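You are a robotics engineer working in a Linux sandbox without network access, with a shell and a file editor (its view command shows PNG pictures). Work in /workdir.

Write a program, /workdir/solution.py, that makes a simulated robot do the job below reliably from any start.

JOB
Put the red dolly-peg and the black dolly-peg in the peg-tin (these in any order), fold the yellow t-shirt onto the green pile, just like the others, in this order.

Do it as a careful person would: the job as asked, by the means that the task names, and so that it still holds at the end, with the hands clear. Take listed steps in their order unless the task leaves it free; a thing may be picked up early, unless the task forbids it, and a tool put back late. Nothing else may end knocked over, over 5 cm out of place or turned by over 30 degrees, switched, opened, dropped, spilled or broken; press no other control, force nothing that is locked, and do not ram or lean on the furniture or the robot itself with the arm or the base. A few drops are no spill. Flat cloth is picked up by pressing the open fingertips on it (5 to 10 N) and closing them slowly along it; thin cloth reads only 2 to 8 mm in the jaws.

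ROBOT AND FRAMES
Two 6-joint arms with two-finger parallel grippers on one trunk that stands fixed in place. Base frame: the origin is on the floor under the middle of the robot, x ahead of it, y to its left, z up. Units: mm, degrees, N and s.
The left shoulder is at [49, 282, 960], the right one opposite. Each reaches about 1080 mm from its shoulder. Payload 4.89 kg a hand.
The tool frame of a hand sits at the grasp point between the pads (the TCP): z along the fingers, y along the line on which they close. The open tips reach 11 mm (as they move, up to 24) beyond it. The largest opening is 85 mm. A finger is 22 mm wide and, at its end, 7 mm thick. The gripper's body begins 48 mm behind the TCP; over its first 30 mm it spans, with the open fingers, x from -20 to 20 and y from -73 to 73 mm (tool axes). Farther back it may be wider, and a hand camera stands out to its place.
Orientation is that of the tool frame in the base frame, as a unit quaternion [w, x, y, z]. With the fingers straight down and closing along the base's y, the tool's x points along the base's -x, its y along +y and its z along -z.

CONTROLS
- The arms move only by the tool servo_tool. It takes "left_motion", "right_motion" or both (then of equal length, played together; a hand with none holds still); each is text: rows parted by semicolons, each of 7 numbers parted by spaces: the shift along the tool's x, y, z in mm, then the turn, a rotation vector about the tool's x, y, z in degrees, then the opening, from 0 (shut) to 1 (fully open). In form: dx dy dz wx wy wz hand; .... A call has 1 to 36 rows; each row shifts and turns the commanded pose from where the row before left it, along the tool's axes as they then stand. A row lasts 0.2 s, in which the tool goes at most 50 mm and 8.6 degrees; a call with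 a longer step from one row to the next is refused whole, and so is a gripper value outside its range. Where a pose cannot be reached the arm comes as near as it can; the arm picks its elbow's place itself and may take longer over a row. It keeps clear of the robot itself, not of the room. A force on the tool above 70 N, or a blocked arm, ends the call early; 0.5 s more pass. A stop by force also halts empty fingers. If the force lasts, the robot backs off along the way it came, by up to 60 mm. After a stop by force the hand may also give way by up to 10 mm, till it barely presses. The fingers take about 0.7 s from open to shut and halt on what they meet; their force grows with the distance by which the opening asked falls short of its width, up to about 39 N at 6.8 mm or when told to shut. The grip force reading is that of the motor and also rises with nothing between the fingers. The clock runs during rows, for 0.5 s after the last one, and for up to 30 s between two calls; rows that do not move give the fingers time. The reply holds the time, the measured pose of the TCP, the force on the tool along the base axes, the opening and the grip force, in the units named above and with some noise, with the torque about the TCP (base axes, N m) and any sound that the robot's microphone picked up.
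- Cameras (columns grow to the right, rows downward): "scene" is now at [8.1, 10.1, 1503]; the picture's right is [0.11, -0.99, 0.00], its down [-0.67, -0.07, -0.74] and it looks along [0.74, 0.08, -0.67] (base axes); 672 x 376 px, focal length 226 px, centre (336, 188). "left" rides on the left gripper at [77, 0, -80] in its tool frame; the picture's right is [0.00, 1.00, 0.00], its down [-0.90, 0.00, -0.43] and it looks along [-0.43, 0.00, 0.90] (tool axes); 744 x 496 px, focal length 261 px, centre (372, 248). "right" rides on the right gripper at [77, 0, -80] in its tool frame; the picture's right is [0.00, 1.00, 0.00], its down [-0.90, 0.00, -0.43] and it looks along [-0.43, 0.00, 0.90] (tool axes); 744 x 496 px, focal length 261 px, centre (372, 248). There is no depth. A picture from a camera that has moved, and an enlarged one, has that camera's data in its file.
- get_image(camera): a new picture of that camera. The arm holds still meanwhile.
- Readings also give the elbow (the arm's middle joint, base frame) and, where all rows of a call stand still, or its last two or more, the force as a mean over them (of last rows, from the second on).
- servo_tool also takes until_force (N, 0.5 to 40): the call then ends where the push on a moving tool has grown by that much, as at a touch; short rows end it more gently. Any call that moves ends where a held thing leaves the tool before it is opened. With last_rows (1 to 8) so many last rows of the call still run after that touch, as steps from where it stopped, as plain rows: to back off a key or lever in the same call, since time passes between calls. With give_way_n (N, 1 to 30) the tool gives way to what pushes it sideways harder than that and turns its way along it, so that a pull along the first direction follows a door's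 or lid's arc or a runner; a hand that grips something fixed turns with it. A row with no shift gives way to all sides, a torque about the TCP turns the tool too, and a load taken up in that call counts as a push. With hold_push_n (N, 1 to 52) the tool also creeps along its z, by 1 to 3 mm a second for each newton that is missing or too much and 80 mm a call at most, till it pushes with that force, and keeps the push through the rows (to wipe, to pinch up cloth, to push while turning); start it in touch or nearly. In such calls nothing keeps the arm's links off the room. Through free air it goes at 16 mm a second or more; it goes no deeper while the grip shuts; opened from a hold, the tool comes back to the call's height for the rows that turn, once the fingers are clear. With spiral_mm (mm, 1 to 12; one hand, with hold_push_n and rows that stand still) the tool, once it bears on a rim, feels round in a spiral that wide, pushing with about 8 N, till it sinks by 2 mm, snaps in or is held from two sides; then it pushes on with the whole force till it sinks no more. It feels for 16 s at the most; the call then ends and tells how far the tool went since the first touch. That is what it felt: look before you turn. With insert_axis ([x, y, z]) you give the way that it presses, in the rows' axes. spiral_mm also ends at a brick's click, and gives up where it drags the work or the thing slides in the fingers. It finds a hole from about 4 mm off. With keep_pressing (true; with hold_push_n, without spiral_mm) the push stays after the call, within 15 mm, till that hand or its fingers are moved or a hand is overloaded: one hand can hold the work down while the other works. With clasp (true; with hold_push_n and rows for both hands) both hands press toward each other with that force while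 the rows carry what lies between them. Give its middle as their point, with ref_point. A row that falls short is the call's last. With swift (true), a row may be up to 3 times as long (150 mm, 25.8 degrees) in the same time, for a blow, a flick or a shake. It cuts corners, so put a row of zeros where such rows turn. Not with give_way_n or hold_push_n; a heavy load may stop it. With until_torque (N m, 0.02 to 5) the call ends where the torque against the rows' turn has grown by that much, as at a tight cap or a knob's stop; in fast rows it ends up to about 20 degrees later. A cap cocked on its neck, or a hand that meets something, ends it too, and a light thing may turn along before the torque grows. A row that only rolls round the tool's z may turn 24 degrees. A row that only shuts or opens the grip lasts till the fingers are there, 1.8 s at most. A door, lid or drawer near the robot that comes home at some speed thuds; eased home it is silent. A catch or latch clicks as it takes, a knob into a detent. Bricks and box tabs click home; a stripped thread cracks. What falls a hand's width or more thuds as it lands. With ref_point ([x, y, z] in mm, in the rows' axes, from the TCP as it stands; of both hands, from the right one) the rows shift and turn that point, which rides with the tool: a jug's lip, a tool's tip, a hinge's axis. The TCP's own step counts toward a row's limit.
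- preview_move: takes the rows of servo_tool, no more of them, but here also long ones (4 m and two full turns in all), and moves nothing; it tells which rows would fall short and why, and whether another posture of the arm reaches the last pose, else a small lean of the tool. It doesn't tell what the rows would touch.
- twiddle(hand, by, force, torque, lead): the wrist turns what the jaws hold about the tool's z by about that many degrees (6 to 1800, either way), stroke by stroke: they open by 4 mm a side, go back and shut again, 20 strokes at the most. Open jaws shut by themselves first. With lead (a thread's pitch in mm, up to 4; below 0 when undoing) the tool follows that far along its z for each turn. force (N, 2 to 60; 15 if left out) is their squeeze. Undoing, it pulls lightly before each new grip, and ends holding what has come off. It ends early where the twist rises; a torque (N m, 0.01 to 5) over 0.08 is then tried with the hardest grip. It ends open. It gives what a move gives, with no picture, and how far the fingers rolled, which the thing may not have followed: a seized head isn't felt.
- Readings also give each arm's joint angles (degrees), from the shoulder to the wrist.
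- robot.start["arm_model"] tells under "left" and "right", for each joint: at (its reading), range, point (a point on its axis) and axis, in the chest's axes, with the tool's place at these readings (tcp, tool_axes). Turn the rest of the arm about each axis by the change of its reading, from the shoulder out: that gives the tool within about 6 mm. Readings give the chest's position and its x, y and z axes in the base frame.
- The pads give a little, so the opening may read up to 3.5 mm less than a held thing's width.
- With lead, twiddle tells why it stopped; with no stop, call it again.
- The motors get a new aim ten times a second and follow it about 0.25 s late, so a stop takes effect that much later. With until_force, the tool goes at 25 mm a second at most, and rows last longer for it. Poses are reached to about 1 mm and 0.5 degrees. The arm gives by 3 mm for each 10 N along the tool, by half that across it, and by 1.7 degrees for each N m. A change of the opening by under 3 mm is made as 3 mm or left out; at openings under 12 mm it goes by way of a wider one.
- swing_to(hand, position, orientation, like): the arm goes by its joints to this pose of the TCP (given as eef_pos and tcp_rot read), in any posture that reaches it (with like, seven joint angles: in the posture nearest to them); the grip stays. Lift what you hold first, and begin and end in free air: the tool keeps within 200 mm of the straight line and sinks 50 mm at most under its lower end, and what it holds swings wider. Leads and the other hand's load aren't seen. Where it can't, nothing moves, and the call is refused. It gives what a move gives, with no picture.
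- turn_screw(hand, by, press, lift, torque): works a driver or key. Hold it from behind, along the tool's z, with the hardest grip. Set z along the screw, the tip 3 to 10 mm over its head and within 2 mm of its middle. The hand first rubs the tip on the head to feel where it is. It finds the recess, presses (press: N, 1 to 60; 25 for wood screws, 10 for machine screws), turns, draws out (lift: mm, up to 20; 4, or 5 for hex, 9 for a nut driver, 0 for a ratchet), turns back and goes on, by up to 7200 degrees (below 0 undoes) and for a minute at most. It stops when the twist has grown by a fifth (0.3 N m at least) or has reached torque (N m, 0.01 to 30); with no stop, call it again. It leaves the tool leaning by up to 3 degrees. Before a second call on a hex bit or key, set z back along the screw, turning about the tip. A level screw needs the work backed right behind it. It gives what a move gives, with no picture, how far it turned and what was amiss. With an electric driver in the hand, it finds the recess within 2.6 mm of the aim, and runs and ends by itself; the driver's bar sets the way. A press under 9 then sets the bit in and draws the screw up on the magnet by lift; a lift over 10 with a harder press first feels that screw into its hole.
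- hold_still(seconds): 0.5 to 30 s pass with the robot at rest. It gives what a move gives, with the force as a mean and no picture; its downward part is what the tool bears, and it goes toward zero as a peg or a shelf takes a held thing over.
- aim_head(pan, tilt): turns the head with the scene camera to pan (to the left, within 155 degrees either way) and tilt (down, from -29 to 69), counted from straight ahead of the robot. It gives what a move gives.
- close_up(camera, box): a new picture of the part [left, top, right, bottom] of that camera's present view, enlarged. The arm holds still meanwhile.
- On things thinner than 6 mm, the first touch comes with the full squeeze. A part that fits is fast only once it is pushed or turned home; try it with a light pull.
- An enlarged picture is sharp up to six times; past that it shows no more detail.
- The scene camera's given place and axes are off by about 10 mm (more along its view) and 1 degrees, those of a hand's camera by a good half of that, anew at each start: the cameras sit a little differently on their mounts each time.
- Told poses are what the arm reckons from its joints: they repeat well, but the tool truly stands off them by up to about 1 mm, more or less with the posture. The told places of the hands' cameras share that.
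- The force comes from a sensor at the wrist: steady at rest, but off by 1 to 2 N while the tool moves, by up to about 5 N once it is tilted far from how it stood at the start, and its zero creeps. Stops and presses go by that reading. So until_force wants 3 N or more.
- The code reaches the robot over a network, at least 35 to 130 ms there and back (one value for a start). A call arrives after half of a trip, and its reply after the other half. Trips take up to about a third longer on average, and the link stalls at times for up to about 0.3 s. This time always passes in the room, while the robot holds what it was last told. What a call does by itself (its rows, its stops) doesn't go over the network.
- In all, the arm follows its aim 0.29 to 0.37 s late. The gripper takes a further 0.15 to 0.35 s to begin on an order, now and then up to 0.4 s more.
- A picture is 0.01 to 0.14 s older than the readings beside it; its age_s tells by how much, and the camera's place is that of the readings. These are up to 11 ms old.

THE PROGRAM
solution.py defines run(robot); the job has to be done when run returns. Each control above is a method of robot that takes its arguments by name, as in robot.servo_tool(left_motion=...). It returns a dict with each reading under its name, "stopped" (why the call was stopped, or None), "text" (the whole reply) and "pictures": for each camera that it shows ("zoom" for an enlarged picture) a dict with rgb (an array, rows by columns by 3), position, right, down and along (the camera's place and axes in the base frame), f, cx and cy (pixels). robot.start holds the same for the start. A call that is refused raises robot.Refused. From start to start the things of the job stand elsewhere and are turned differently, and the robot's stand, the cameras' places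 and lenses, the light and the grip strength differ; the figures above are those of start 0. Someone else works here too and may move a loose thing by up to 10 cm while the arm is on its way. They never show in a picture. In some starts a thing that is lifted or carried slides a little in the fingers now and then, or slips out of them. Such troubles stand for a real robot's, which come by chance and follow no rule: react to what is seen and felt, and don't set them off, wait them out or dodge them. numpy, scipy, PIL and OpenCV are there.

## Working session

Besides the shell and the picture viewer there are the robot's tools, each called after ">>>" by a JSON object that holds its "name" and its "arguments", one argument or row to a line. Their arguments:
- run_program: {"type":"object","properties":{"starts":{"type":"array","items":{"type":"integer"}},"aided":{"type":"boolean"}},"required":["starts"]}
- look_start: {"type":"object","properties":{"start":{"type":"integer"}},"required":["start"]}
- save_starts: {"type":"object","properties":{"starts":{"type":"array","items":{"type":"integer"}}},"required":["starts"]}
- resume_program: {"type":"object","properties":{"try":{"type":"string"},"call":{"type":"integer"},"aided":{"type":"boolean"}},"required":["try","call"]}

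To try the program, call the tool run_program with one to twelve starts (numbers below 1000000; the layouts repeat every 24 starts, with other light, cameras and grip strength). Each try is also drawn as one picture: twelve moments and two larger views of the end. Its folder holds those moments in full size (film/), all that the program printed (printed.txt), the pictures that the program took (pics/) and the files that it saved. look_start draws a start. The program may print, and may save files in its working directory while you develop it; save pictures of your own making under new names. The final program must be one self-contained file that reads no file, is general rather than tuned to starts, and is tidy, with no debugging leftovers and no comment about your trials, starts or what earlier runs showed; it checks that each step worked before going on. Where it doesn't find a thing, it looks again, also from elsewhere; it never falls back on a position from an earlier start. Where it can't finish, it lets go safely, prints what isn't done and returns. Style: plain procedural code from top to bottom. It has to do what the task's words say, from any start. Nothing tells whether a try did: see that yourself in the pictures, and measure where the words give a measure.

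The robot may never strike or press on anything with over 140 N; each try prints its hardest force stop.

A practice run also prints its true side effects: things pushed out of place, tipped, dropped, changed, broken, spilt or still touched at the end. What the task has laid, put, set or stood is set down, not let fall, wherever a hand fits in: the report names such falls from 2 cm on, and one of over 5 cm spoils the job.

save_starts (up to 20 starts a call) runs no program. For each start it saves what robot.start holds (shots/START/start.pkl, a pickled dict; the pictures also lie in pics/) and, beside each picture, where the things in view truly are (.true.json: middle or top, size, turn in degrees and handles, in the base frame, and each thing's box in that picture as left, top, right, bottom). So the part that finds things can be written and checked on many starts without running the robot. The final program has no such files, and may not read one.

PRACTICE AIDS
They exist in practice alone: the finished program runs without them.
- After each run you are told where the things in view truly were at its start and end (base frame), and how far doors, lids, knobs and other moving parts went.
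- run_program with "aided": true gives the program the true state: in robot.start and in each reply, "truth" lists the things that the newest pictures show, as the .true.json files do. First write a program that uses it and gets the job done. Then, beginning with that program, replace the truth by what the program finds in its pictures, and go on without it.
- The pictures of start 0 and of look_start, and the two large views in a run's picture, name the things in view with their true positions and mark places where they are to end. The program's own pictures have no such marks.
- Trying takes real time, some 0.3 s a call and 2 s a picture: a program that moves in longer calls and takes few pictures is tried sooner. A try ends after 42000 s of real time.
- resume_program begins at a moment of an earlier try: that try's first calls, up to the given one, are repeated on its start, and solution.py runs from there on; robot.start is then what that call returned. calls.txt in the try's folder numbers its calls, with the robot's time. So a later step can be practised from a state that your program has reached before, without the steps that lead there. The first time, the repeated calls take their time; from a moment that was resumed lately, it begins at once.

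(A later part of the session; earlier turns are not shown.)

```bash
cd /workdir && wc -l src/*.py dev/e11.py dev/dbg.py && cat src/f_fold.py
```

```text
  267 src/a_base.py
  172 src/b_see.py
  380 src/c_pegs.py
  216 src/d_shirt.py
  351 src/e_cloth.py
  250 src/f_fold.py
   24 dev/e11.py
   47 dev/dbg.py
 1707 total


# ---------------------------------------------------------------- sliding the pile

def look_at_pile(covered=False):
    """Find the pile anew from above; where it is covered, the shirt on it counts as a part of it."""
    def pixels(picture):
        green = morph(colours(picture)["green"] | (covered & cloth_pixels(picture)), cv2.MORPH_CLOSE, 2)
        return ndimage.binary_fill_holes(green)

    pile = S["pile"].copy()
    for middle in pile[1] + np.array([0.0, 200.0, -200.0]):
        mask = footprint(look_down(middle), pile[5] - 4.0, pixels)
        if mask is not None and mask.sum() * CELL ** 2 > 0.8 * pile[3] * pile[4]:
            middle, length, width, turn = rectangle(outline_of(mask))
            turn = wrap(turn - pile[2], 90)
            if covered:
                offset = np.clip(to_shirt([*pile[:3], 0.0], middle), -25, 25), np.clip(turn, -8, 8)
                offset = S.setdefault("cover", offset)
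                pile[2] += turn - offset[1]
                pile[:2] = to_table([*middle, pile[2], 0.0], -offset[0])
            else:
                pile[:5] = *middle, pile[2] + turn, length, width
            S["pile"] = pile
            say('pile', pile, [(t['centre'], t['yaw']) for t in LOG['truth'] or [] if 'folded' in t['name']])
            return pile
    raise GiveUp("the pile was not found")


def push_pile(shift, turn):
    """Push the pile with two fingertips low on one of its sides, as nearly by a shift and a turn as that side allows."""
    pile = S["pile"]
    turn = np.clip(turn, -np.linalg.norm(shift) / 6, np.linalg.norm(shift) / 6)
    quarters = round(wrap(heading(shift) - pile[2] - turn / 2) / 90)
    inward = pile[2] + 90 * quarters
    slant = np.clip(wrap(heading(shift) - inward - turn / 2), -26.0, 26.0)
    way = direction(inward + turn / 2 + slant)
    depth, side = pile[3:5][::-1 if quarters % 2 else 1] / 2
    aside = np.clip(-depth * np.tan(np.radians(slant)) - depth ** 2 * np.radians(turn) / (shift @ way), 62 - side, side - 62)
    stations = [(0.0, 22.0, 110.0), (0.0, 22.0, 4.0)] + [(share, 0.0, 4.0) for share in (0.0, 0.25, 0.5, 0.75, 1.0)]
    stations += [(1.0, 20.0, 8.0), (1.0, 25.0, 110.0)]
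    for part, pitch, hand, flip in itertools.product((1.0, 0.5, 0.25), (22.0, 10.0, 0.0), HANDS[::-1], (1, -1)):
        poses = []
        for share, gap, height in stations:
            facing = direction(inward + part * share * turn)
            spot = pile[:2] + part * share * (shift @ way) * way - (depth + 11.0 + gap) * facing + aside * leftward(facing)
            poses.append(tips_at(spot, height, tool(heading(flip * facing), flip * pitch), FULL_OPENING))
        if all(possible(hand, pose, ["tin"]) for pose in poses):
            say('push', part, hand, pitch, flip, shift, turn, slant, aside)
            travel({hand: poses[0], OTHER[hand]: parked(OTHER[hand])})
            move({hand: poses[1:]}, speed=130.0)
            S["pile"] = pile + part * np.array([*(shift @ way) * way, turn, 0, 0, 0])
            return True
    return False


def slide_pile(goal, tolerance, covered=False):
    """Slide the pile to a goal (x, y, heading); tell whether it stands there."""
    for pushes in range(5):
        pile = look_at_pile(covered)
        S.setdefault("home", pile)
        if np.linalg.norm(goal[:2] - pile[:2]) < tolerance:
            return True
        if pushes == 4 or not push_pile(goal[:2] - pile[:2], wrap(goal[2] - pile[2])):
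            return False


def make_room():
    """Slide the pile aside if it stands where the shirt is to be spread."""
    pile = S["pile"]
    if pile[1] > -330:
        y = max(-430.0, S["edges"][1] + 160)
        slide_pile(np.array([min(pile[0], S["edges"][0] + 200), y, pile[2]]), 60.0)


def fetch_pile(y):
    """Slide the pile to a y near the table's edge, where both hands reach it, and turn it as square as the way allows."""
    home = S.get("home", S["pile"])
    spot = np.array([S["edges"][0] + 150, y])
    most = np.linalg.norm(spot - home[:2]) / 6
    return slide_pile(np.array([*spot, home[2] - np.clip(home[2], -most, most)]), 35.0)


# ---------------------------------------------------------------- folding the shirt

def fold_job(spot, target, closing, pull=None):
    """The job that turns cloth over from a spot to a target, after pulling it and the target along if a pull is given."""
    way = [] if pull is None else [(spot + 0.2 * pull, 22.0), (spot + pull, 22.0)]
    start, span = spot if pull is None else spot + pull, target - spot
    peak = max(0.45 * np.linalg.norm(span) - 12.0, 28.0)
    way += [(start + share * span, 12.0 + rise * peak)
            for share, rise in ((0.06, 0.2), (0.25, 0.6), (0.5, 1.0), (0.75, 0.6), (0.92, 0.25), (1.0, 0.0))]
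    return job(spot, closing, [stop(*at, 0.0, -50.0 * (k + 1) / len(way) * unit(span)) for k, at in enumerate(way)], 0.5)


def sweep(plan, way, height):
    """Brush with shut fingertips along a way over the spots where the hands let go."""
    ends = {hand: plan[hand]["way"][-1] for hand in plan}
    spots = {hand: (ends[hand][0] + 22.0 * ends[hand][1][:, 2])[:2] for hand in plan}
    move({hand: [carried(hand, spots[hand] + along * way, height + rise, ends[hand][1])
                 for along, rise in ((-40, 40), (-40, 4), (-20, 0), (35, 0), (50, 45))] for hand in plan}, 130.0)


def spot_toward(seen, lie, way, low, high, depth):
    """The spot at a depth inside the outline and in a band of the shirt's length that lies farthest along a way of the shirt."""
    spots = seen["spots"][value_at(seen["inside"], seen["spots"]) >= depth]
    local = to_shirt(lie, spots)
    return spots[np.argmax(np.where((local[:, 1] > low) & (local[:, 1] < high), local @ way, -np.inf))]


def side_edges(seen, lie, ups):
    """How far the outline reaches to the shirt's right and left at places along its length."""
    local = to_shirt(lie, seen["outline"])
    bands = [local[np.abs(local[:, 1] - up) < 6, 0] for up in ups]
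    return np.array([(band.min(), band.max()) if len(band) else (0.0, 0.0) for band in bands])


def fold_side(seen, lie, side):
    """Turn one side of the shirt, with its sleeve, over onto its back; tell whether the hands did that as planned."""
    jobs = []
    for spot in (spot_toward(seen, lie, (side, 0.0), P["side_up"] - 2, P["side_up"] + 2, P["side_in"]),
                 spot_toward(seen, lie, (side, 0.0), P["sleeve_up"] - 6, P["sleeve_up"] + 6, P["sleeve_in"])):
        across, up = to_shirt(lie, spot)
        jobs.append(fold_job(spot, to_table(lie, (2 * side * P["side_half"] - across, up)), lie[2] + 90))
    cost, plan = plan_jobs(*jobs)
    say('side', side, cost, plan and {h: (to_shirt(lie, r['spot']).round().tolist(), round(r['yaw']), round(r['lean'])) for h, r in plan.items()})
    done = carry(plan, P["opening"])
    if done and P["side_sweep"]:
        sweep(plan, -side * leftward(direction(lie[2])), P["side_sweep"])
    return done


def fold_in_half(seen, lie):
    """Pull the narrow strip nearer by its hem and lay the hem over onto its collar end; tell whether the hands did that."""
    local = to_shirt(lie, seen["outline"])
    hem, top = np.percentile(local[np.abs(local[:, 0]) < 70, 1], (15, 100))
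    near, far = side_edges(seen, lie, (hem + 35, top - 70)).mean(1)
    back = (to_table(lie, (far, top - P["length"]))[0] - S["edges"][0] - 60.0) / direction(lie[2])[0]
    jobs = []
    for across in (-P["half_across"], P["half_across"]):
        up = np.max(local[(np.abs(local[:, 0] - near - across) < 10) & (local[:, 1] < 100), 1], initial=hem) + P["half_in"]
        target = to_table(lie, (far + across, 2 * (top - P["length"] - P["half_round"]) - up))
        jobs.append(fold_job(to_table(lie, (near + across, up)), target, lie[2], -back * direction(lie[2])))
    cost, plan = plan_jobs(*jobs)
    say('half', hem, top, near, far, back, cost, plan and {h: (to_shirt(lie, r['spot']).round().tolist(), round(r['yaw']), round(r['lean'])) for h, r in plan.items()})
    done = carry(plan, P["half_open"], 1.5)
    if done and P["half_sweep"]:
        sweep(plan, direction(lie[2]), P["half_sweep"])
    return done


def measure_packet(seen, turn):
    """The lie of a folded shirt whose heading is about the given one: (x, y of its fold, heading, 0, length, width)."""
    for _ in range(2):
        lie = np.array([*seen["middle"], turn, 0.0])
        ups = np.arange(-70.0, 61.0, 10.0)
        edges = side_edges(seen, lie, ups)
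        slope, centre = np.polyfit(ups, edges.mean(1), 1)
        turn += np.degrees(np.arctan(slope))
    local = to_shirt(lie, seen["outline"]) - (centre, 0.0)
    start = np.median(local[(np.abs(local[:, 0]) < 60) & (local[:, 1] < 0), 1])
    return np.array([*to_table(lie, (centre, start)), turn, 0.0, local[:, 1].max() - start, np.diff(edges).mean()])


def plan_turning_over(seen, packet):
    """Plan to lift the packet by its right edge, to carry it across the pile and to draw it back down onto it, face up."""
    pile, (length, width) = S["pile"], packet[4:6]
    goal = np.array([*(pile[:2] + (P["shift"] - length / 2) * direction(pile[2])), pile[2], 0.0])
    ups = np.array([P["grab_end"], length - P["grab_top"]])
    local = np.c_[side_edges(seen, packet, ups)[:, 0] + P["grab_in"], ups]
    starts, ends = to_table(packet, local), to_table(goal, local * (-1.0, 1.0))
    out, ahead = -leftward(direction(packet[2])), leftward(direction(pile[2]))
    start, end = starts.mean(0), ends.mean(0) - P["short"] * ahead
    turn = wrap(pile[2] - packet[2] + P["twist"])
    hang, base = width - P["grab_in"] - 6.0, pile[5] + 2.0
    top, over = hang + pile[5] + 25.0, end - (hang + P["over"]) * ahead
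    if P["mode"] == "X":
        lifted = start - 0.35 * hang * out
        way = [(start - 0.02 * hang * out, 30.0, 0.0, 0.0), (start - 0.2 * hang * out, 0.5 * hang, 0.0, 0.0)]
        way += [(lifted + share * (over - lifted), top, share, 0.0) for share in (0.0, 0.25, 0.5, 0.75, 1.0)]
    else:
        over = end - (hang + P["low_over"]) * ahead
        way = [(start, 30.0, 0.0, 0.0)]
        way += [(start + share * (over - start), base + rise, share, 0.0)
                for share, rise in ((0.1, 35.0), (0.3, 60.0), (0.55, 80.0), (0.8, 0.6 * hang), (0.93, 0.7 * hang), (1.0, hang - P["low_drop"]))]
        way += [(end - (hang + 22.0) * ahead, base + hang - 8.0, 1.0, 0.0)]
    way += [(end - (hang - 5.0) * ahead, base + hang - 35.0, 1.0, 0.0)]
    way += [(end - (hang - (hang - 30.0) * np.cos(angle)) * ahead, base + 8.0 + 0.85 * (hang - 30.0) * np.sin(angle), 1.0, np.cos(angle))
            for angle in np.radians((68.0, 48.0, 28.0, 10.0))]
    way += [(end, base + 3.0, 1.0, 1.0)]
    jobs = []
    for spot in starts:
        arm, far = heading(spot - start), np.linalg.norm(spot - start) + P["taut"]
        jobs.append(job(spot, heading(out), [stop(at + far * direction(arm + share * turn), height, share * turn,
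                                                  -lean * P["end_lean"] * ahead) for at, height, share, lean in way], 1.0))
    cost, plan = plan_jobs(*jobs)
    say('relay', packet, goal, turn, local, cost, plan and {h: (r['spot'].round().tolist(), round(r['yaw']), round(r['lean'])) for h, r in plan.items()})
    return plan


def fold_on_table():
    """Spread the shirt face down, and fold its sides and its hem over; return what is then seen and the packet, or None."""
    tag('heap')
    seen, lie = spread_shirt()
    LOG['data']['lie'] = lie
    for side in (1, -1):
        tag('side%d' % side)
        done = fold_side(seen, lie, side)
        seen = look_at_shirt(seen["middle"][1], 8.0)
        edge = side * side_edges(seen, lie, np.arange(50, 371, 40))[:, int(side > 0)]
        say(done, edge)
        if np.abs(edge - 91.0).max() > P["check"] * 18.0:
            return None
    tag('half')
    done = fold_in_half(seen, lie)
    seen = look_at_shirt(seen["middle"][1], 14.0)
    packet = measure_packet(seen, lie[2])
    say('packet', done, packet)
    print('half', packet[4:].round(), end='; ')
    return (seen, packet) if (np.abs(packet[4:] - (226.0, 182.0)) < P["check"] * 18.0).all() else None


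def lies_neatly():
    """Whether the shirt lies face up on the pile, about as large as the others and flush with them."""
    pile = S["pile"]
    seen = look_at_shirt(pile[1], 14.0, pile[5] + 2.0)
    local = to_shirt([*pile[:3], 0.0], seen["outline"])
    packet = measure_packet(seen, pile[2])
    say('final', to_shirt([*pile[:3], 0.0], packet[:2]), packet[2] - pile[2], packet[4:], local.min(0), local.max(0), len(seen["print"]))
    print('on pile', local.min(0).round(), local.max(0).round(), round(wrap(packet[2] - pile[2])))
    take('scene', [above(S['pile'][:2] + (x, y), 40.0) for x in (-170, 170) for y in (-170, 170)])
    return True


def fold_onto_pile():
    """Fold the shirt and lay it on the pile, from the beginning again where a step goes wrong."""
    for _ in range(P["attempts"]):
        tag('room')
        make_room()
        folded = fold_on_table()
        if folded is None:
            continue
        seen, packet = folded
        tag('fetch')
        fetch_pile(packet[1] - 250.0)
        tag('transfer')
        carry(plan_turning_over(seen, packet), P["grab_open"], 2.0, P["speed"])
        if lies_neatly():
            return
    raise GiveUp("the shirt could not be folded neatly")
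```

```bash
cd /workdir && cat src/e_cloth.py
```

```text
# ---------------------------------------------------------------- handling cloth

P = dict(opening=30.0, hem_open=33.0, hem_inset=26.0, relax=8.0, side_half=99.0, length=220.0, dip=240.0, attempts=1, check=2.0,
         side_in=9.0, side_up=32.0, sleeve_in=10.0, sleeve_up=305.0, side_sweep=0.0,
         half_in=7.0, half_open=34.0, half_sweep=0.0, half_across=64.0, half_round=15.0,
         mode="X", grab_in=6.0, grab_open=36.0, grab_end=45.0, grab_top=62.0, end_lean=50.0, taut=2.0, over=55.0, shift=9.0,
         short=8.0, twist=2.0, speed=150.0, low_over=50.0, low_drop=45.0)


def tips_at(spot, height, rotation, opening):
    """The tool pose whose lowest point stands at a height, with the fingertips over a spot."""
    position = above(spot, 0.0) - tip_reach(opening) * rotation[..., 2]
    position[..., 2] = S["table"] + height - (rotation[..., 2, :] @ hand_shape(opening).T).min(-1)
    return position, rotation, opening


def carried(hand, spot, height, rotation):
    """A waypoint with the shut fingertips over a spot, leant outward from a rotation as far as the arm's reach asks."""
    leant = spin([*leftward(direction(outward(hand, spot))), 0], -np.arange(0.0, 84.0, 2.0)) @ rotation
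    position = tips_at(spot, height, leant, 26.0)[0]
    k = np.argmax(np.minimum(reach_left(hand, position, leant), 14.0))
    return position[k], leant[k], 0.0


def possible(hand, pose, boxes=("pile", "tin")):
    """Whether the arm reaches a pose, with its gripper clear of the pile and the tin."""
    points = pose[0] + hand_shape(max(pose[2], 26.0)) @ pose[1].T
    return reach_left(hand, *pose[:2]) > 5 and not any(
        ((box_distance(S[box], points) < 10) & (points[:, 2] < S["table"] + S[box][5] + 1.5)).any() for box in boxes)


def ground(spot):
    """The height over the table of what lies under the cloth at a spot."""
    return S["pile"][5] + 2.0 if box_distance(S["pile"], spot) < 0 else 0.0


def stop(spot, height, turn=0.0, tilt=(0.0, 0.0)):
    """A stop on a hand's way: it has turned by some degrees there, and its fingers point aside by a vector of degrees."""
    return spot, height, turn, np.asarray(tilt)


def job(spot, closing, stops, weight=0.3, upright=False):
    """A pinch at a spot, best closing along a heading, and the stops through which it is carried."""
    return dict(spot=spot, closing=closing, stops=stops, weight=weight, upright=upright)


def stances(hand, task):
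    """The ways (cost, yaw, pitch, share of the tilts) in which a hand reaches a job's spot with both fingertips level."""
    offset, pitch = grid((-180, -35), (180, 36), 5.0).reshape(-1, 2).T
    yaw = wrap(offset + task["closing"])
    rotation = tool(yaw, pitch)
    low, high = (tips_at(task["spot"], ground(task["spot"]) + height, rotation, 30.0)[0] for height in (0.0, 70.0))
    fits = np.minimum(reach_left(hand, low, rotation), reach_left(hand, high, rotation)) > 8
    cost = (np.abs(pitch) + task["weight"] * np.abs(wrap(offset + 90, 180))
            + 0.3 * np.maximum(np.abs(posture(hand, low, rotation)[1]) - 100, 0))
    best = {}
    for k in np.argsort(cost):
        if fits[k]:
            best.setdefault((round(offset[k] / 22.5), round(pitch[k] / 15)), (cost[k], yaw[k], pitch[k]))
    shares = (1.0, 0.6, 0.2) if task["stops"][-1][3].any() else (1.0,)
    return [(way[0] + 25.0 * (1 - share), *way[1:], share) for way in best.values() for share in shares]


def route(hand, task, yaw, pitch, share):
    """A hand's way of doing a job, or None if the arm cannot go it."""
    rotation, stops = tool(yaw, pitch), task["stops"]
    pitches = np.linspace(pitch, 0.0 if task["upright"] else pitch, len(stops))
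    wanted = [tool(yaw + turn, kept, share * np.linalg.norm(tilt), heading(tilt)) for (_, _, turn, tilt), kept in zip(stops, pitches)]
    way = [carried(hand, spot, height, best) for (spot, height, _, _), best in zip(stops, wanted)]
    poses = [tips_at(task["spot"], ground(task["spot"]), rotation, 30.0)] + way
    if not all(possible(hand, pose) for pose in poses) or np.abs(np.diff([posture(hand, *pose[:2])[1] for pose in poses])).max() > 150:
        return None
    return dict(spot=task["spot"], yaw=yaw, rotation=rotation, way=way, balls=[arm_balls(hand, *pose[:2]) for pose in poses],
                lean=max(np.degrees(Rotation.from_matrix(pose[1] @ best.T).magnitude()) for pose, best in zip(way, wanted)))


def plan_hands(tasks):
    """The cost and the routes of the best way in which hands do their jobs together, or (inf, None)."""
    routes = {}
    options = [[(hand, way) for way in stances(hand, task)] for hand, task in tasks.items()]
    for choice in sorted(itertools.product(*options), key=lambda choice: sum(way[0] for _, way in choice))[:4000]:
        for hand, way in choice:
            if (hand, way) not in routes:
                routes[hand, way] = route(hand, tasks[hand], *way[1:])
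        plan = {option[0]: routes[option] for option in choice}
        if all(plan.values()) and (len(plan) == 1 or arms_gap(*(plan[hand]["balls"] for hand in HANDS)) > 18):
            return sum(way[0] + 0.3 * plan[hand]["lean"] + 0.1 * np.linalg.norm(plan[hand]["spot"] - arm_base(hand)[:2])
                       for hand, way in choice), plan
    return np.inf, None


def cheapest(plans):
    return min(plans, key=lambda pair: pair[0], default=(np.inf, None))


def plan_jobs(*jobs):
    """Share one or two jobs between the hands in the best way."""
    return cheapest(plan_hands(dict(zip(hands, jobs))) for hands in (HANDS, HANDS[::-1]))


def holds_cloth(hand):
    return S["aim"][hand][2] < 1 and grip_width(hand) > 0.9


def held_spot(hand):
    position, rotation = S["aim"][hand][:2]
    return position + 22.0 * rotation[:, 2]


def through(*steps):
    return {hand: [step[hand] for step in steps] for hand in steps[0]}


def pinch(plan, opening, thickness=0.0, least=2.4):
    """Press the open fingertips on the cloth and close them along it, anew and wider where a hand gets too little."""
    def poses(height, width):
        return {hand: tips_at(plan[hand]["spot"], ground(plan[hand]["spot"]) + thickness + height, plan[hand]["rotation"], width)
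                for hand in hands}

    hands = list(plan)
    travel({**{hand: parked(hand) for hand in HANDS}, **poses(70.0, opening)})
    for wide in (opening, opening + 10.0):
        rows = path(poses(9.0, wide), 130.0)
        steps = [poses(height, wide) for height in (4.0, 1.0, -0.5)]
        steps += [poses(0.2 if k % 2 == 0 else -0.5, width) for k, width in enumerate((0.8 * wide, 0.6 * wide, 13.0, 0, 0, 0, 0))]
        play({hand: rows[hand] + [step[hand] for step in steps] for hand in hands})
        hands = [hand for hand in hands if not holds_cloth(hand) or grip_width(hand) < least]
        if not hands or wide > opening:
            break
        play(through(poses(3.0, wide), poses(9.0, wide + 10.0), poses(9.0, wide + 10.0)))
    weak = [hand for hand in plan if holds_cloth(hand) and S["reply"][hand + "_finger_force"] < 15]
    if weak:
        play({hand: [(*S["aim"][hand][:2], width) for width in (max(grip_width(hand), 3.5) + 2.0, 0.0)] for hand in weak})
    return all(holds_cloth(hand) for hand in plan)


def drawn_back(hand, pose, distance, opening):
    """A pose with the fingers open and drawn back out of the cloth, within the arm's reach."""
    position = pose[0] - distance * unit(pose[1][:, 2] - 0.3 * UP)
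    position[:2] -= np.clip(6.0 - posture(hand, position, pose[1])[0], 0, 40) * direction(outward(hand, position))
    return position, pose[1], opening


def let_go(rows, opening=28.0):
    """Play rows for the hands, then open the fingers and draw them back; tell whether that went as meant."""
    stopped = play({hand: rows[hand] + [drawn_back(hand, rows[hand][-1], distance, opening) for distance in (0.0, 12.0, 40.0, 70.0)]
                    for hand in rows})
    if stopped:
        set_down()
    return not stopped


def set_down():
    """Lay down whatever cloth the hands still hold: in place if it is low, else drawn out over the free table by one hand."""
    holding = [hand for hand in HANDS if holds_cloth(hand)]
    if holding and held_spot(holding[0])[2] > S["table"] + 140:
        hand, other = holding[0], OTHER[holding[0]]
        set_opening({other: 40.0})
        move({other: [(place(other) + [*-60 * direction(outward(other, place(other))), 40], None, None), parked(other)]}, 400.0)
        upright = tool(outward(hand, place(hand)))
        middle, way = np.array([S["edges"][0] + 170, work_middle() + 50]), np.array([0.0, SIDE[hand]])
        move({hand: [carried(hand, middle + along * way, height, upright)
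                     for along, height in ((-120, 480.0), (-120, 400.0), (60, 170.0), (240, 20.0))]})
    elif holding:
        move({hand: carried(hand, held_spot(hand)[:2], ground(held_spot(hand)) + 15.0, S["aim"][hand][1]) for hand in holding})
    set_opening({hand: max(S["aim"][hand][2], 34.0) for hand in HANDS})


def carry(plan, opening, thickness=0.0, speed=170.0):
    """Pinch, go the planned routes and let go; tell whether that went as planned."""
    if not (plan and pinch(plan, opening, thickness, 0.0)):
        set_down()
        return False
    return let_go(path({hand: plan[hand]["way"] for hand in plan}, speed))


# ---------------------------------------------------------------- spreading the shirt

def work_middle():
    """The y at which the shirt is spread and folded."""
    return float(np.clip(S["pile"][1] + 410.0, 60.0, 150.0))


def drag_near(seen):
    """Draw the whole shirt over the table to where both hands reach it."""
    shift = np.array([S["edges"][0] + 170, work_middle()]) - seen["middle"]
    depth = value_at(seen["inside"], seen["spots"])
    spots = seen["spots"][(depth >= min(18, depth.max())) & (np.abs(box_distance(S["pile"], seen["spots"])) > 20)]
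    closing = heading(far_tips(seen, 0.0)[0][1]) + 90
    for lead in (0.0, 0.25, 0.5, 1.0) if len(seen["spots"]) * CELL ** 2 < 50000 else (1.0, 0.5, 0.0):
        spot = spots[np.linalg.norm(spots - seen["middle"] - lead * shift, axis=1).argmin()]
        height = 14.0 + (S["pile"][5] + 20) * (box_distance(S["pile"], np.linspace(spot, spot + shift, 12)).min() < 50)
        plan = plan_jobs(job(spot, closing, [stop(spot, height), stop(spot + shift, height)]))[1]
        if plan:
            return carry(plan, 45.0, 3.0)
    raise GiveUp("the shirt lies out of reach")


def plan_hold(tips, inset, by_hem, swapped=False):
    """Plan to pinch two tips of the shirt and to lift it up between the hands, which face the robot side by side."""
    plans = []
    for left, right in (tips, tips[::-1]):
        spots = dict(left=left[0] - inset * left[1], right=right[0] - inset * right[1])
        start, span = (spots["left"] + spots["right"]) / 2, spots["left"] - spots["right"]
        turn, apart = wrap(90 - heading(span)), np.linalg.norm(span) - 4
        if abs(turn) > 115 or (swapped and turn > -45):
            continue
        shift = np.array([S["edges"][0] + 130, work_middle()]) - start
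        tasks = {}
        for hand, tip in zip(HANDS, (left, right)):
            stops = [stop(start + share * shift + SIDE[hand] * apart / 2 * direction(heading(span) + share * turn),
                          55 + 415 * share, share * turn) for share in (0.0, 0.25, 0.5, 0.75, 1.0)]
            tasks[hand] = job(spots[hand], heading(tip[1]) if by_hem else heading(span) + 90, stops, upright=True)
        plans.append(plan_hands(tasks))
    return cheapest(plans)


def both(middle, height, apart, line):
    """Waypoints that hold the shirt out along a heading (from the right hand to the left), each hand turned with it."""
    ways = {}
    for hand in HANDS:
        spot = middle + SIDE[hand] * apart / 2 * direction(line)
        ways[hand] = carried(hand, spot, height, tool(np.clip(line + S["twist"][hand], *outward(hand, spot) + np.array([-145, 145]))))
    return ways


def hold_up(plan):
    """Lift the pinched shirt between the hands and pull it taut; return how far apart they are, or None if it slips."""
    if move({hand: plan[hand]["way"] for hand in HANDS}, speed=300.0) or not all(map(holds_cloth, HANDS)):
        return None
    S["twist"] = {hand: heading(-S["aim"][hand][1][:, 0]) - 90 for hand in HANDS}
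    middle = (held_spot("left") + held_spot("right"))[:2] / 2
    apart = np.linalg.norm(held_spot("left") - held_spot("right"))
    play(through(*[both(middle, 470.0, wide, 90.0) for wide in np.arange(apart + 10, max(apart + 20, 540.0), 10.0)]), until_force=3.2)
    return np.linalg.norm(held_spot("left") - held_spot("right")) - P["relax"] if all(map(holds_cloth, HANDS)) else None


def laying_way(end, way, apart, length, dip):
    """Waypoints that lower the held shirt till it touches and draw it out along a heading, to end at a spot.

    With a dip, its lower part is first laid the other way round and lifted again, which opens sleeves that hang folded."""
    ahead, line = direction(way), wrap(way, 180) + 90
    stops = [(40, length + 25), (70, length - 15), (65 + dip, length - dip - 5), (90 + dip, length + 35)] if dip else []
    stops += [(length + 25, length + 25), (length - 5, length - 10)]
    stops += [(share * length, 6 + share * (length - 16)) for share in (0.75, 0.5, 0.25, 0.1, 0.0)]
    middle = (held_spot("left") + held_spot("right"))[:2] / 2
    turning = [both(middle + share * (end - stops[0][0] * ahead - middle), 470.0, apart, 90 + share * (line - 90))
               for share in ((0.33, 0.67) if abs(line - 90) > 35 else ())]
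    evening = (end - length * ahead)[1] / 10 if dip else 0.0
    return through(*turning, *[both(end - behind * ahead, height, apart, line - evening * np.clip((behind - length + 70) / 95, 0, 1))
                               for behind, height in stops])


def plan_laying(apart, length, ways, outline, margin, dip):
    """Where the hands end and their heading on the way there, so that an outline (behind, aside) lies free and in reach."""
    near, _, left = S["edges"]
    ends = grid((near + 10, max(S["pile"][1] + 140, -200)), (1100.0, left - 100), 10.0).reshape(-1, 1, 2)
    choices = []
    for way in ways:
        ahead, across = direction(way), direction(wrap(way, 180) + 90)
        points = ends - outline[:, :1] * ahead + outline[:, 1:] * across
        room = np.min([box_distance(S["pile"], points) - 15, box_distance(S["tin"], points) - 15,
                       points[..., 0] - near - margin, left - 10 - points[..., 1]], 0).min(1)
        far = np.max([np.linalg.norm(ends[:, 0] - back * ahead + SIDE[hand] * apart / 2 * across - arm_base(hand)[:2], axis=1)
                      for hand in HANDS for back in (0.0, length + 25)], 0)
        if dip:
            cost = far + 3.0 * abs(wrap(way, 180)) - 8 * np.minimum(room, 0) + np.abs(ends[:, 0, 1] - work_middle())
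        else:
            cost = far + 0.5 * abs(wrap(way, 180)) - 3 * np.minimum(room, 0) + 20 * np.maximum(far - 1058, 0)
        choices += [(cost[k], ends[k, 0], way) for k in np.argsort(cost)[:40]]
    for _, end, way in sorted(choices, key=lambda choice: choice[0]):
        poses = laying_way(end, way, apart, length, dip)
        if (all(possible(hand, pose) for hand in HANDS for pose in poses[hand])
                and arms_gap(*([arm_balls(hand, *pose[:2]) for pose in poses[hand]] for hand in HANDS)) > 18):
            return end, way
    return None


def lay_out(apart, by_hem):
    """Lay the held shirt out; return where the hands ended and their heading, or None.

    Hanging by its hem with its front to the robot, it is laid face down. With its back to the robot it is laid sideways,
    so that the hands can change corners."""
    length, print_shows = hanging_shirt()
    ways, margin, dip = np.arange(-30.0, 31.0, 7.5), np.clip(415.0 - length, 10.0, 30.0), 0.0
    half = [(behind, max(apart / 2 + 25, 200) if behind < 100 else 200) for behind in np.linspace(-15, length, 7)]
    if by_hem and print_shows:
        ways, margin, dip = ways + 180, 14.0, P["dip"]
        half = [(-15, 160), (100, 160), (210, 205), (255, 228), (295, 250), (320, 215), (345, 175), (370, 140), (388, 95), (405, 52)]
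    elif by_hem:
        ways, margin, half = [-89.0], 25.0, [(behind, 160) for behind in (-12, 200, length)]
    plan = plan_laying(apart, length, ways, np.array([(behind, aside * k) for behind, aside in half for k in (-1, 0, 1)]), margin, dip)
    say('lay', plan, apart, length, print_shows)
    if plan is None:
        set_down()
        return None
    rows = path(laying_way(*plan, apart, length, dip), 230.0)
    for hand in HANDS if by_hem else ():
        position, rotation, _ = rows[hand][-1]
        rows[hand] += [(position - drop * UP, rotation, width) for drop, width in ((4, 0), (6, 0), (6.7, 16), (6, 28), (6.7, 34))]
    return plan if let_go(rows, 34.0 if by_hem else 28.0) else None


def next_hold(seen, held, laid, rounds):
    """The name of the next hold and the two tips that it takes, after a hold that was laid out or after none."""
    flaw, *hem = find_hem(seen)
    say('flaw', flaw)
    if flaw < 5.0 and (held == "sleeves" or (held == "hem" and abs(laid[1]) < 120)):
        return "hem", hem
    if flaw < 8.5:
        return "sleeves", sleeve_ends(seen, hem[0][0], hem[1][0])
    if held == "hem":
        return "sleeves", sleeve_ends(seen, laid[0], laid[0] + leftward(direction(laid[1])))
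    if held and rounds % 4 != 3:
        return "sleeves", trailing_tips(seen, direction(laid[1]))
    return "tips", far_tips(seen, 70.0 * bool(held))


def spread_shirt():
    """Lift the shirt by two tips, by its sleeves and by its hem in turn, till it lies flat; return what is seen and its lie."""
    held, laid, tries = None, None, 0
    for rounds in range(20):
        seen = look_at_shirt(laid and laid[0][1] - 200 * direction(laid[1])[1])
        lie, misfit = fit_shirt(seen)
        say('fit', lie, misfit, unevenness(seen, lie), len(seen["print"]))
        if (misfit < min(2.2 + 0.5 * tries, 3.5) and unevenness(seen, lie) < min(11 + 2 * tries, 16)
                and len(seen["print"]) < 60 and abs(wrap(lie[2])) < 45):
            return seen, lie
        step, tips = next_hold(seen, held, laid, rounds)
        by_hem = step == "hem"
        cost, plan = plan_hold(tips, P["hem_inset"] if by_hem else 20.0, by_hem, by_hem and held == "hem")
        for inset in () if by_hem or not held else (40.0, 65.0):
            plan = plan or plan_hold(tips, inset, False)[1]
        tag(step); say('cost', cost, np.array([tip[0] for tip in tips]), plan and {h: (r['spot'].round().tolist(), round(r['yaw']), round(r['lean'])) for h, r in plan.items()})
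        astray = np.linalg.norm(seen["middle"] - (S["edges"][0] + 170, work_middle()))
        if (plan is None and astray > 70) or (not held and cost > 215 and astray > 150):
            drag_near(seen)
            held = laid = None
            continue
        for turn in (30.0, -30.0, 60.0, -60.0, 90.0):
            if plan is None:
                step, by_hem, plan = "tips", False, plan_hold(far_tips(seen, turn), 20.0, False)[1]
        apart = hold_up(plan) if plan and pinch(plan, P["hem_open"] if by_hem else 32.0) else None
        if apart is None:
            set_down()
        laid = apart and lay_out(apart, by_hem)
        held = laid and step
        tries += by_hem
    raise GiveUp("the shirt could not be spread out")
```

```bash
cd /workdir && cat dev/e11.py dev/dbg.py dev/l4.py; ls dev; ls -d runs/* 2>/dev/null | tail -3; ls
```

```text
def main(robot):
    k = layout(robot); LOG['limit'] = 7000
    P.update(VARIANTS.get(k, {}))
    begin(robot); survey()
    left = put_pegs_in_tin()
    say('edges', np.array(S['edges']), 'tin', S['tin'], 'pile', S['pile'], 'left over', left, P)
    if left: print('left over', left)
    chain()
def chain():
    fold_onto_pile()
    tag('home'); print(slide_pile(S['home'], 20.0, True), (S['pile'] - S['home'])[:3].round())
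    travel({hand: parked(hand) for hand in HANDS}); take('scene', [above(S['pile'][:2] + (x, y), 40.0) for x in (-170, 170) for y in (-170, 170)])
VARIANTS = {0: dict(),
 1: dict(dip=290.0, mode='low', low_over=70.0, low_drop=28.0),
 2: dict(dip=200.0, side_sweep=7.0, half_sweep=14.0),
 5: dict(dip=290.0, sleeve_up=325.0, grab_end=32.0),
 6: dict(mode='low', low_over=85.0, sleeve_up=285.0, half_in=2.0, grab_in=2.0, grab_open=34.0),
 7: dict(dip=0.0, side_sweep=7.0, half_sweep=14.0, grab_end=60.0),
 9: dict(dip=290.0, side_in=4.0, sleeve_in=5.0, half_in=3.0, grab_in=2.0, grab_open=34.0, end_lean=65.0),
 13: dict( side_sweep=7.0, half_sweep=14.0, speed=230.0),
 16: dict(sleeve_up=325.0, half_in=12.0, half_sweep=12.0, grab_end=60.0),
 19: dict(dip=290.0, side_sweep=5.0, half_sweep=11.0, taut=6.0),
 22: dict(mode='low', grab_end=32.0, low_over=60.0, low_drop=20.0),
 23: dict(sleeve_up=285.0, end_lean=65.0, speed=230.0)}

# ---- development only
import time, pickle
def _wrap_robot(robot):
    class W:
        Refused = robot.Refused
        start = robot.start
        def __getattr__(self, name):
            f = getattr(robot, name)
            def call(**kw):
                if time.time() - LOG['t0'] > LOG['limit']: raise TimeoutError('dev time limit')
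                t = time.time(); r = f(**kw); LOG['n'] += 1
                if r.get('truth'): LOG['truth'] = r['truth']
                if name in ('servo_tool', 'hold_still', 'swing_to'):
                    hs = [h for h in HANDS if h + '_motion' in kw] or HANDS
                    n = max([kw[h + '_motion'].count(';') + 1 for h in HANDS if h + '_motion' in kw] or [0])
                    LOG['lines'].append('#%d t=%.1f real %.0f rows %d %s ' % (LOG['n'], r['clock'], time.time() - t, n, {k: v for k, v in kw.items() if 'motion' not in k} or '') + ' '.join('%s %s F%s w%.1f g%.0f' % (h[0], r[h + '_eef_pos'], r[h + '_force'], r[h + '_grip_width'], r[h + '_finger_force']) for h in hs) + ' ' + (r['stopped'] or '')[:90] + ''.join(' | ' + l for l in r['text'].split('\n') if any(w in l for w in ('short', 'sound', 'heard', 'clear', 'slid', 'left the'))))
                elif name in ('get_image', 'close_up'):
                    y = [t for t in r.get('truth') or [] if 'yellow' in t['name']]
                    LOG['lines'].append('#%d %s %s ' % (LOG['n'], name, kw['camera']) + (str({k: (np.array(v).astype(int).tolist() if k != 'lies_open' else v) for k, v in y[0].items() if k not in ('name', 'box', 'corners')}) if y else ''))
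                    p = dict(list(r['pictures'].values())[0]) if len(r['pictures']) == 1 else dict(r['pictures']['zoom' if name == 'close_up' else kw['camera']])
                    p['png'] = cv2.imencode('.png', p.pop('rgb')[..., ::-1])[1]
                    p.update(n=LOG['n'], camera=kw['camera'], truth=r.get('truth'), reply={k: v for k, v in S['reply'].items() if k not in ('pictures', 'text', 'arm_model', 'truth')}, tag=LOG['tag'], table=S['table'], mount={k: v.copy() for k, v in S['mount'].items()}, white=dict(S['white']))
                    LOG['pics'].append(p)
                return r
            return call
    return W()
LOG = dict(t0=time.time(), limit=3000, n=0, lines=[], pics=[], tag='', truth=None, data={})
def say(*a):
    LOG['lines'].append('   ' + ' '.join(str(np.round(x, 1).tolist() if isinstance(x, (np.ndarray, float, np.floating)) else x) for x in a))
def tag(t):
    LOG['tag'] = t; say('==', t)
def truth(name):
    return [t for t in LOG['truth'] if name in t['name']][0]
LAYOUTS = {0: [501, 251, 1065], 1: [572, 184, 1082], 2: [563, 345, 1028], 3: [616, 477, 1101], 4: [642, 328, 1091], 5: [533, 173, 1010], 6: [500, 253, 1098], 7: [589, 334, 1046], 8: [603, 254, 1076], 9: [680, 157, 1002], 10: [501, 252, 1075], 11: [584, 194, 1091], 12: [540, 342, 1048], 13: [544, 135, 1088], 14: [651, 407, 996], 15: [664, 418, 1036], 16: [561, 435, 1102], 17: [577, 224, 1075], 18: [607, 229, 1068], 19: [550, 544, 1031], 20: [453, 403, 1104], 21: [660, 432, 1077], 22: [590, 466, 1023], 23: [526, 349, 1061]}
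def layout(robot):
    return min(LAYOUTS, key=lambda k: np.linalg.norm(np.subtract(LAYOUTS[k], robot.start['left_eef_pos'])))
def run(robot):
    t0 = time.time(); LOG['truth'] = robot.start.get('truth')
    try:
        main(_wrap_robot(robot))
    except Exception:
        import traceback; say(traceback.format_exc()); print(traceback.format_exc()[-500:])
    finally:
        open('log.txt', 'w').write('\n'.join(LOG['lines']) + '\n')
        pickle.dump(dict(pics=LOG['pics'], data=LOG['data']), open('pics.pkl', 'wb'))
        print('real %.0f' % (time.time() - t0))
from world import *
import time,sys
PILES={0:(765,-362,-11),1:(785,-456,15),5:(849,-488,19),9:(830,-712,-12),19:(761,-195,8),20:(846,-184,-16),22:(860,-240,-7),23:(780,-223,26),3:(778,-295,-5),10:(784,-365,-30),2:(800,-560,10),6:(770,-420,-20),7:(830,-330,25),13:(810,-500,-5),16:(770,-260,15)}
TINS={16:(1043,-223,-72),19:(1034,-148,-74),20:(1075,-258,89),22:(1079,-194,87),23:(1074,-194,-56)}
def make(k,seed=0,src='e11',**kw):
    G,w=start(source(src),seed,pile=PILES[k],near=638. if k==22 else 590.,**kw); S=G['S']
    S['pile'][:2]-=9*G['direction'](S['pile'][2]); S['pile'][2]-=1.5
    if k in TINS: S['tin'][:3]=TINS[k]
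    S['robot']=G['_wrap_robot'](w); d0=G['describe']; h0=G['hanging_shirt']
    def describe(*a): w.snap(G['LOG']['tag'],span=700. if G['LOG']['tag'] not in('half','transfer','turn') else 400.); return d0(*a)
    def dev_hang(): w.snap('hang',span=400.)
    G.update(describe=describe,dev_hang=dev_hang); return G,w
def finish(G,w,name,f):
    t=time.time()
    try: f()
    except Exception: import traceback; print(traceback.format_exc()[-400:])
    print(name,'real',round(time.time()-t),'active',round(w.active),'x',w.c.crossings(),sorted(set(x[:3] for x in w.warn)),flush=True)
    open('/tmp/log%s.txt'%name,'w').write('\n'.join(G['LOG']['lines'])); return w.film
def one(k):
    G,w=make(k); G['P'].update(G['VARIANTS'].get(k,{})); y=max(0,PILES[k][1]+370); w.lay(w.edges[0]+250,y,0); w.c.run(.3)
    f0=G['fit_shirt']; n=[0]
    def fit(s): n[0]+=1; l,m=f0(s); return l,(m if n[0]>2 else 9)
    G['fit_shirt']=fit
    return finish(G,w,k,G['chain'])
if __name__=='__main__': sheet(pmap(one,[int(a) for a in sys.argv[1:]]))
cloth.py
col.py
col2.py
dbg.py
e1.py
e10.py
e11.py
e2.py
e3.py
e4.py
e5.py
e6.py
e7.py
e8.py
e9.py
fake.py
jit.py
l1.py
l2.py
l3.py
l4.py
l5.py
l6.py
l7.py
l8.py
l9.py
lay24.py
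lib0.py
mkstates.py
old2_d_cloth.py
old3_e_cloth.py
old3_f_fold.py
old4_e_cloth.py
old4_f_fold.py
old_d_cloth.py
pinches.py
states.pkl
t10.py
t11.py
t12.py
t13.py
t14.py
t15.py
t7.py
t7b.py
t7c.py
t7d.py
t7e.py
t8.py
t8b.py
t8c.py
t9.py
t9b.py
t9c.py
t_cal.py
t_cloth.py
t_e5.py
t_lay.py
t_peg.py
t_peg2.py
t_peg3.py
t_pile.py
tools.py
world.py
runs/013_start3
runs/013_start5
runs/013_start9
build.sh
dev
mont.py
pics
runs
shots
solution.py
src
start0
v
```

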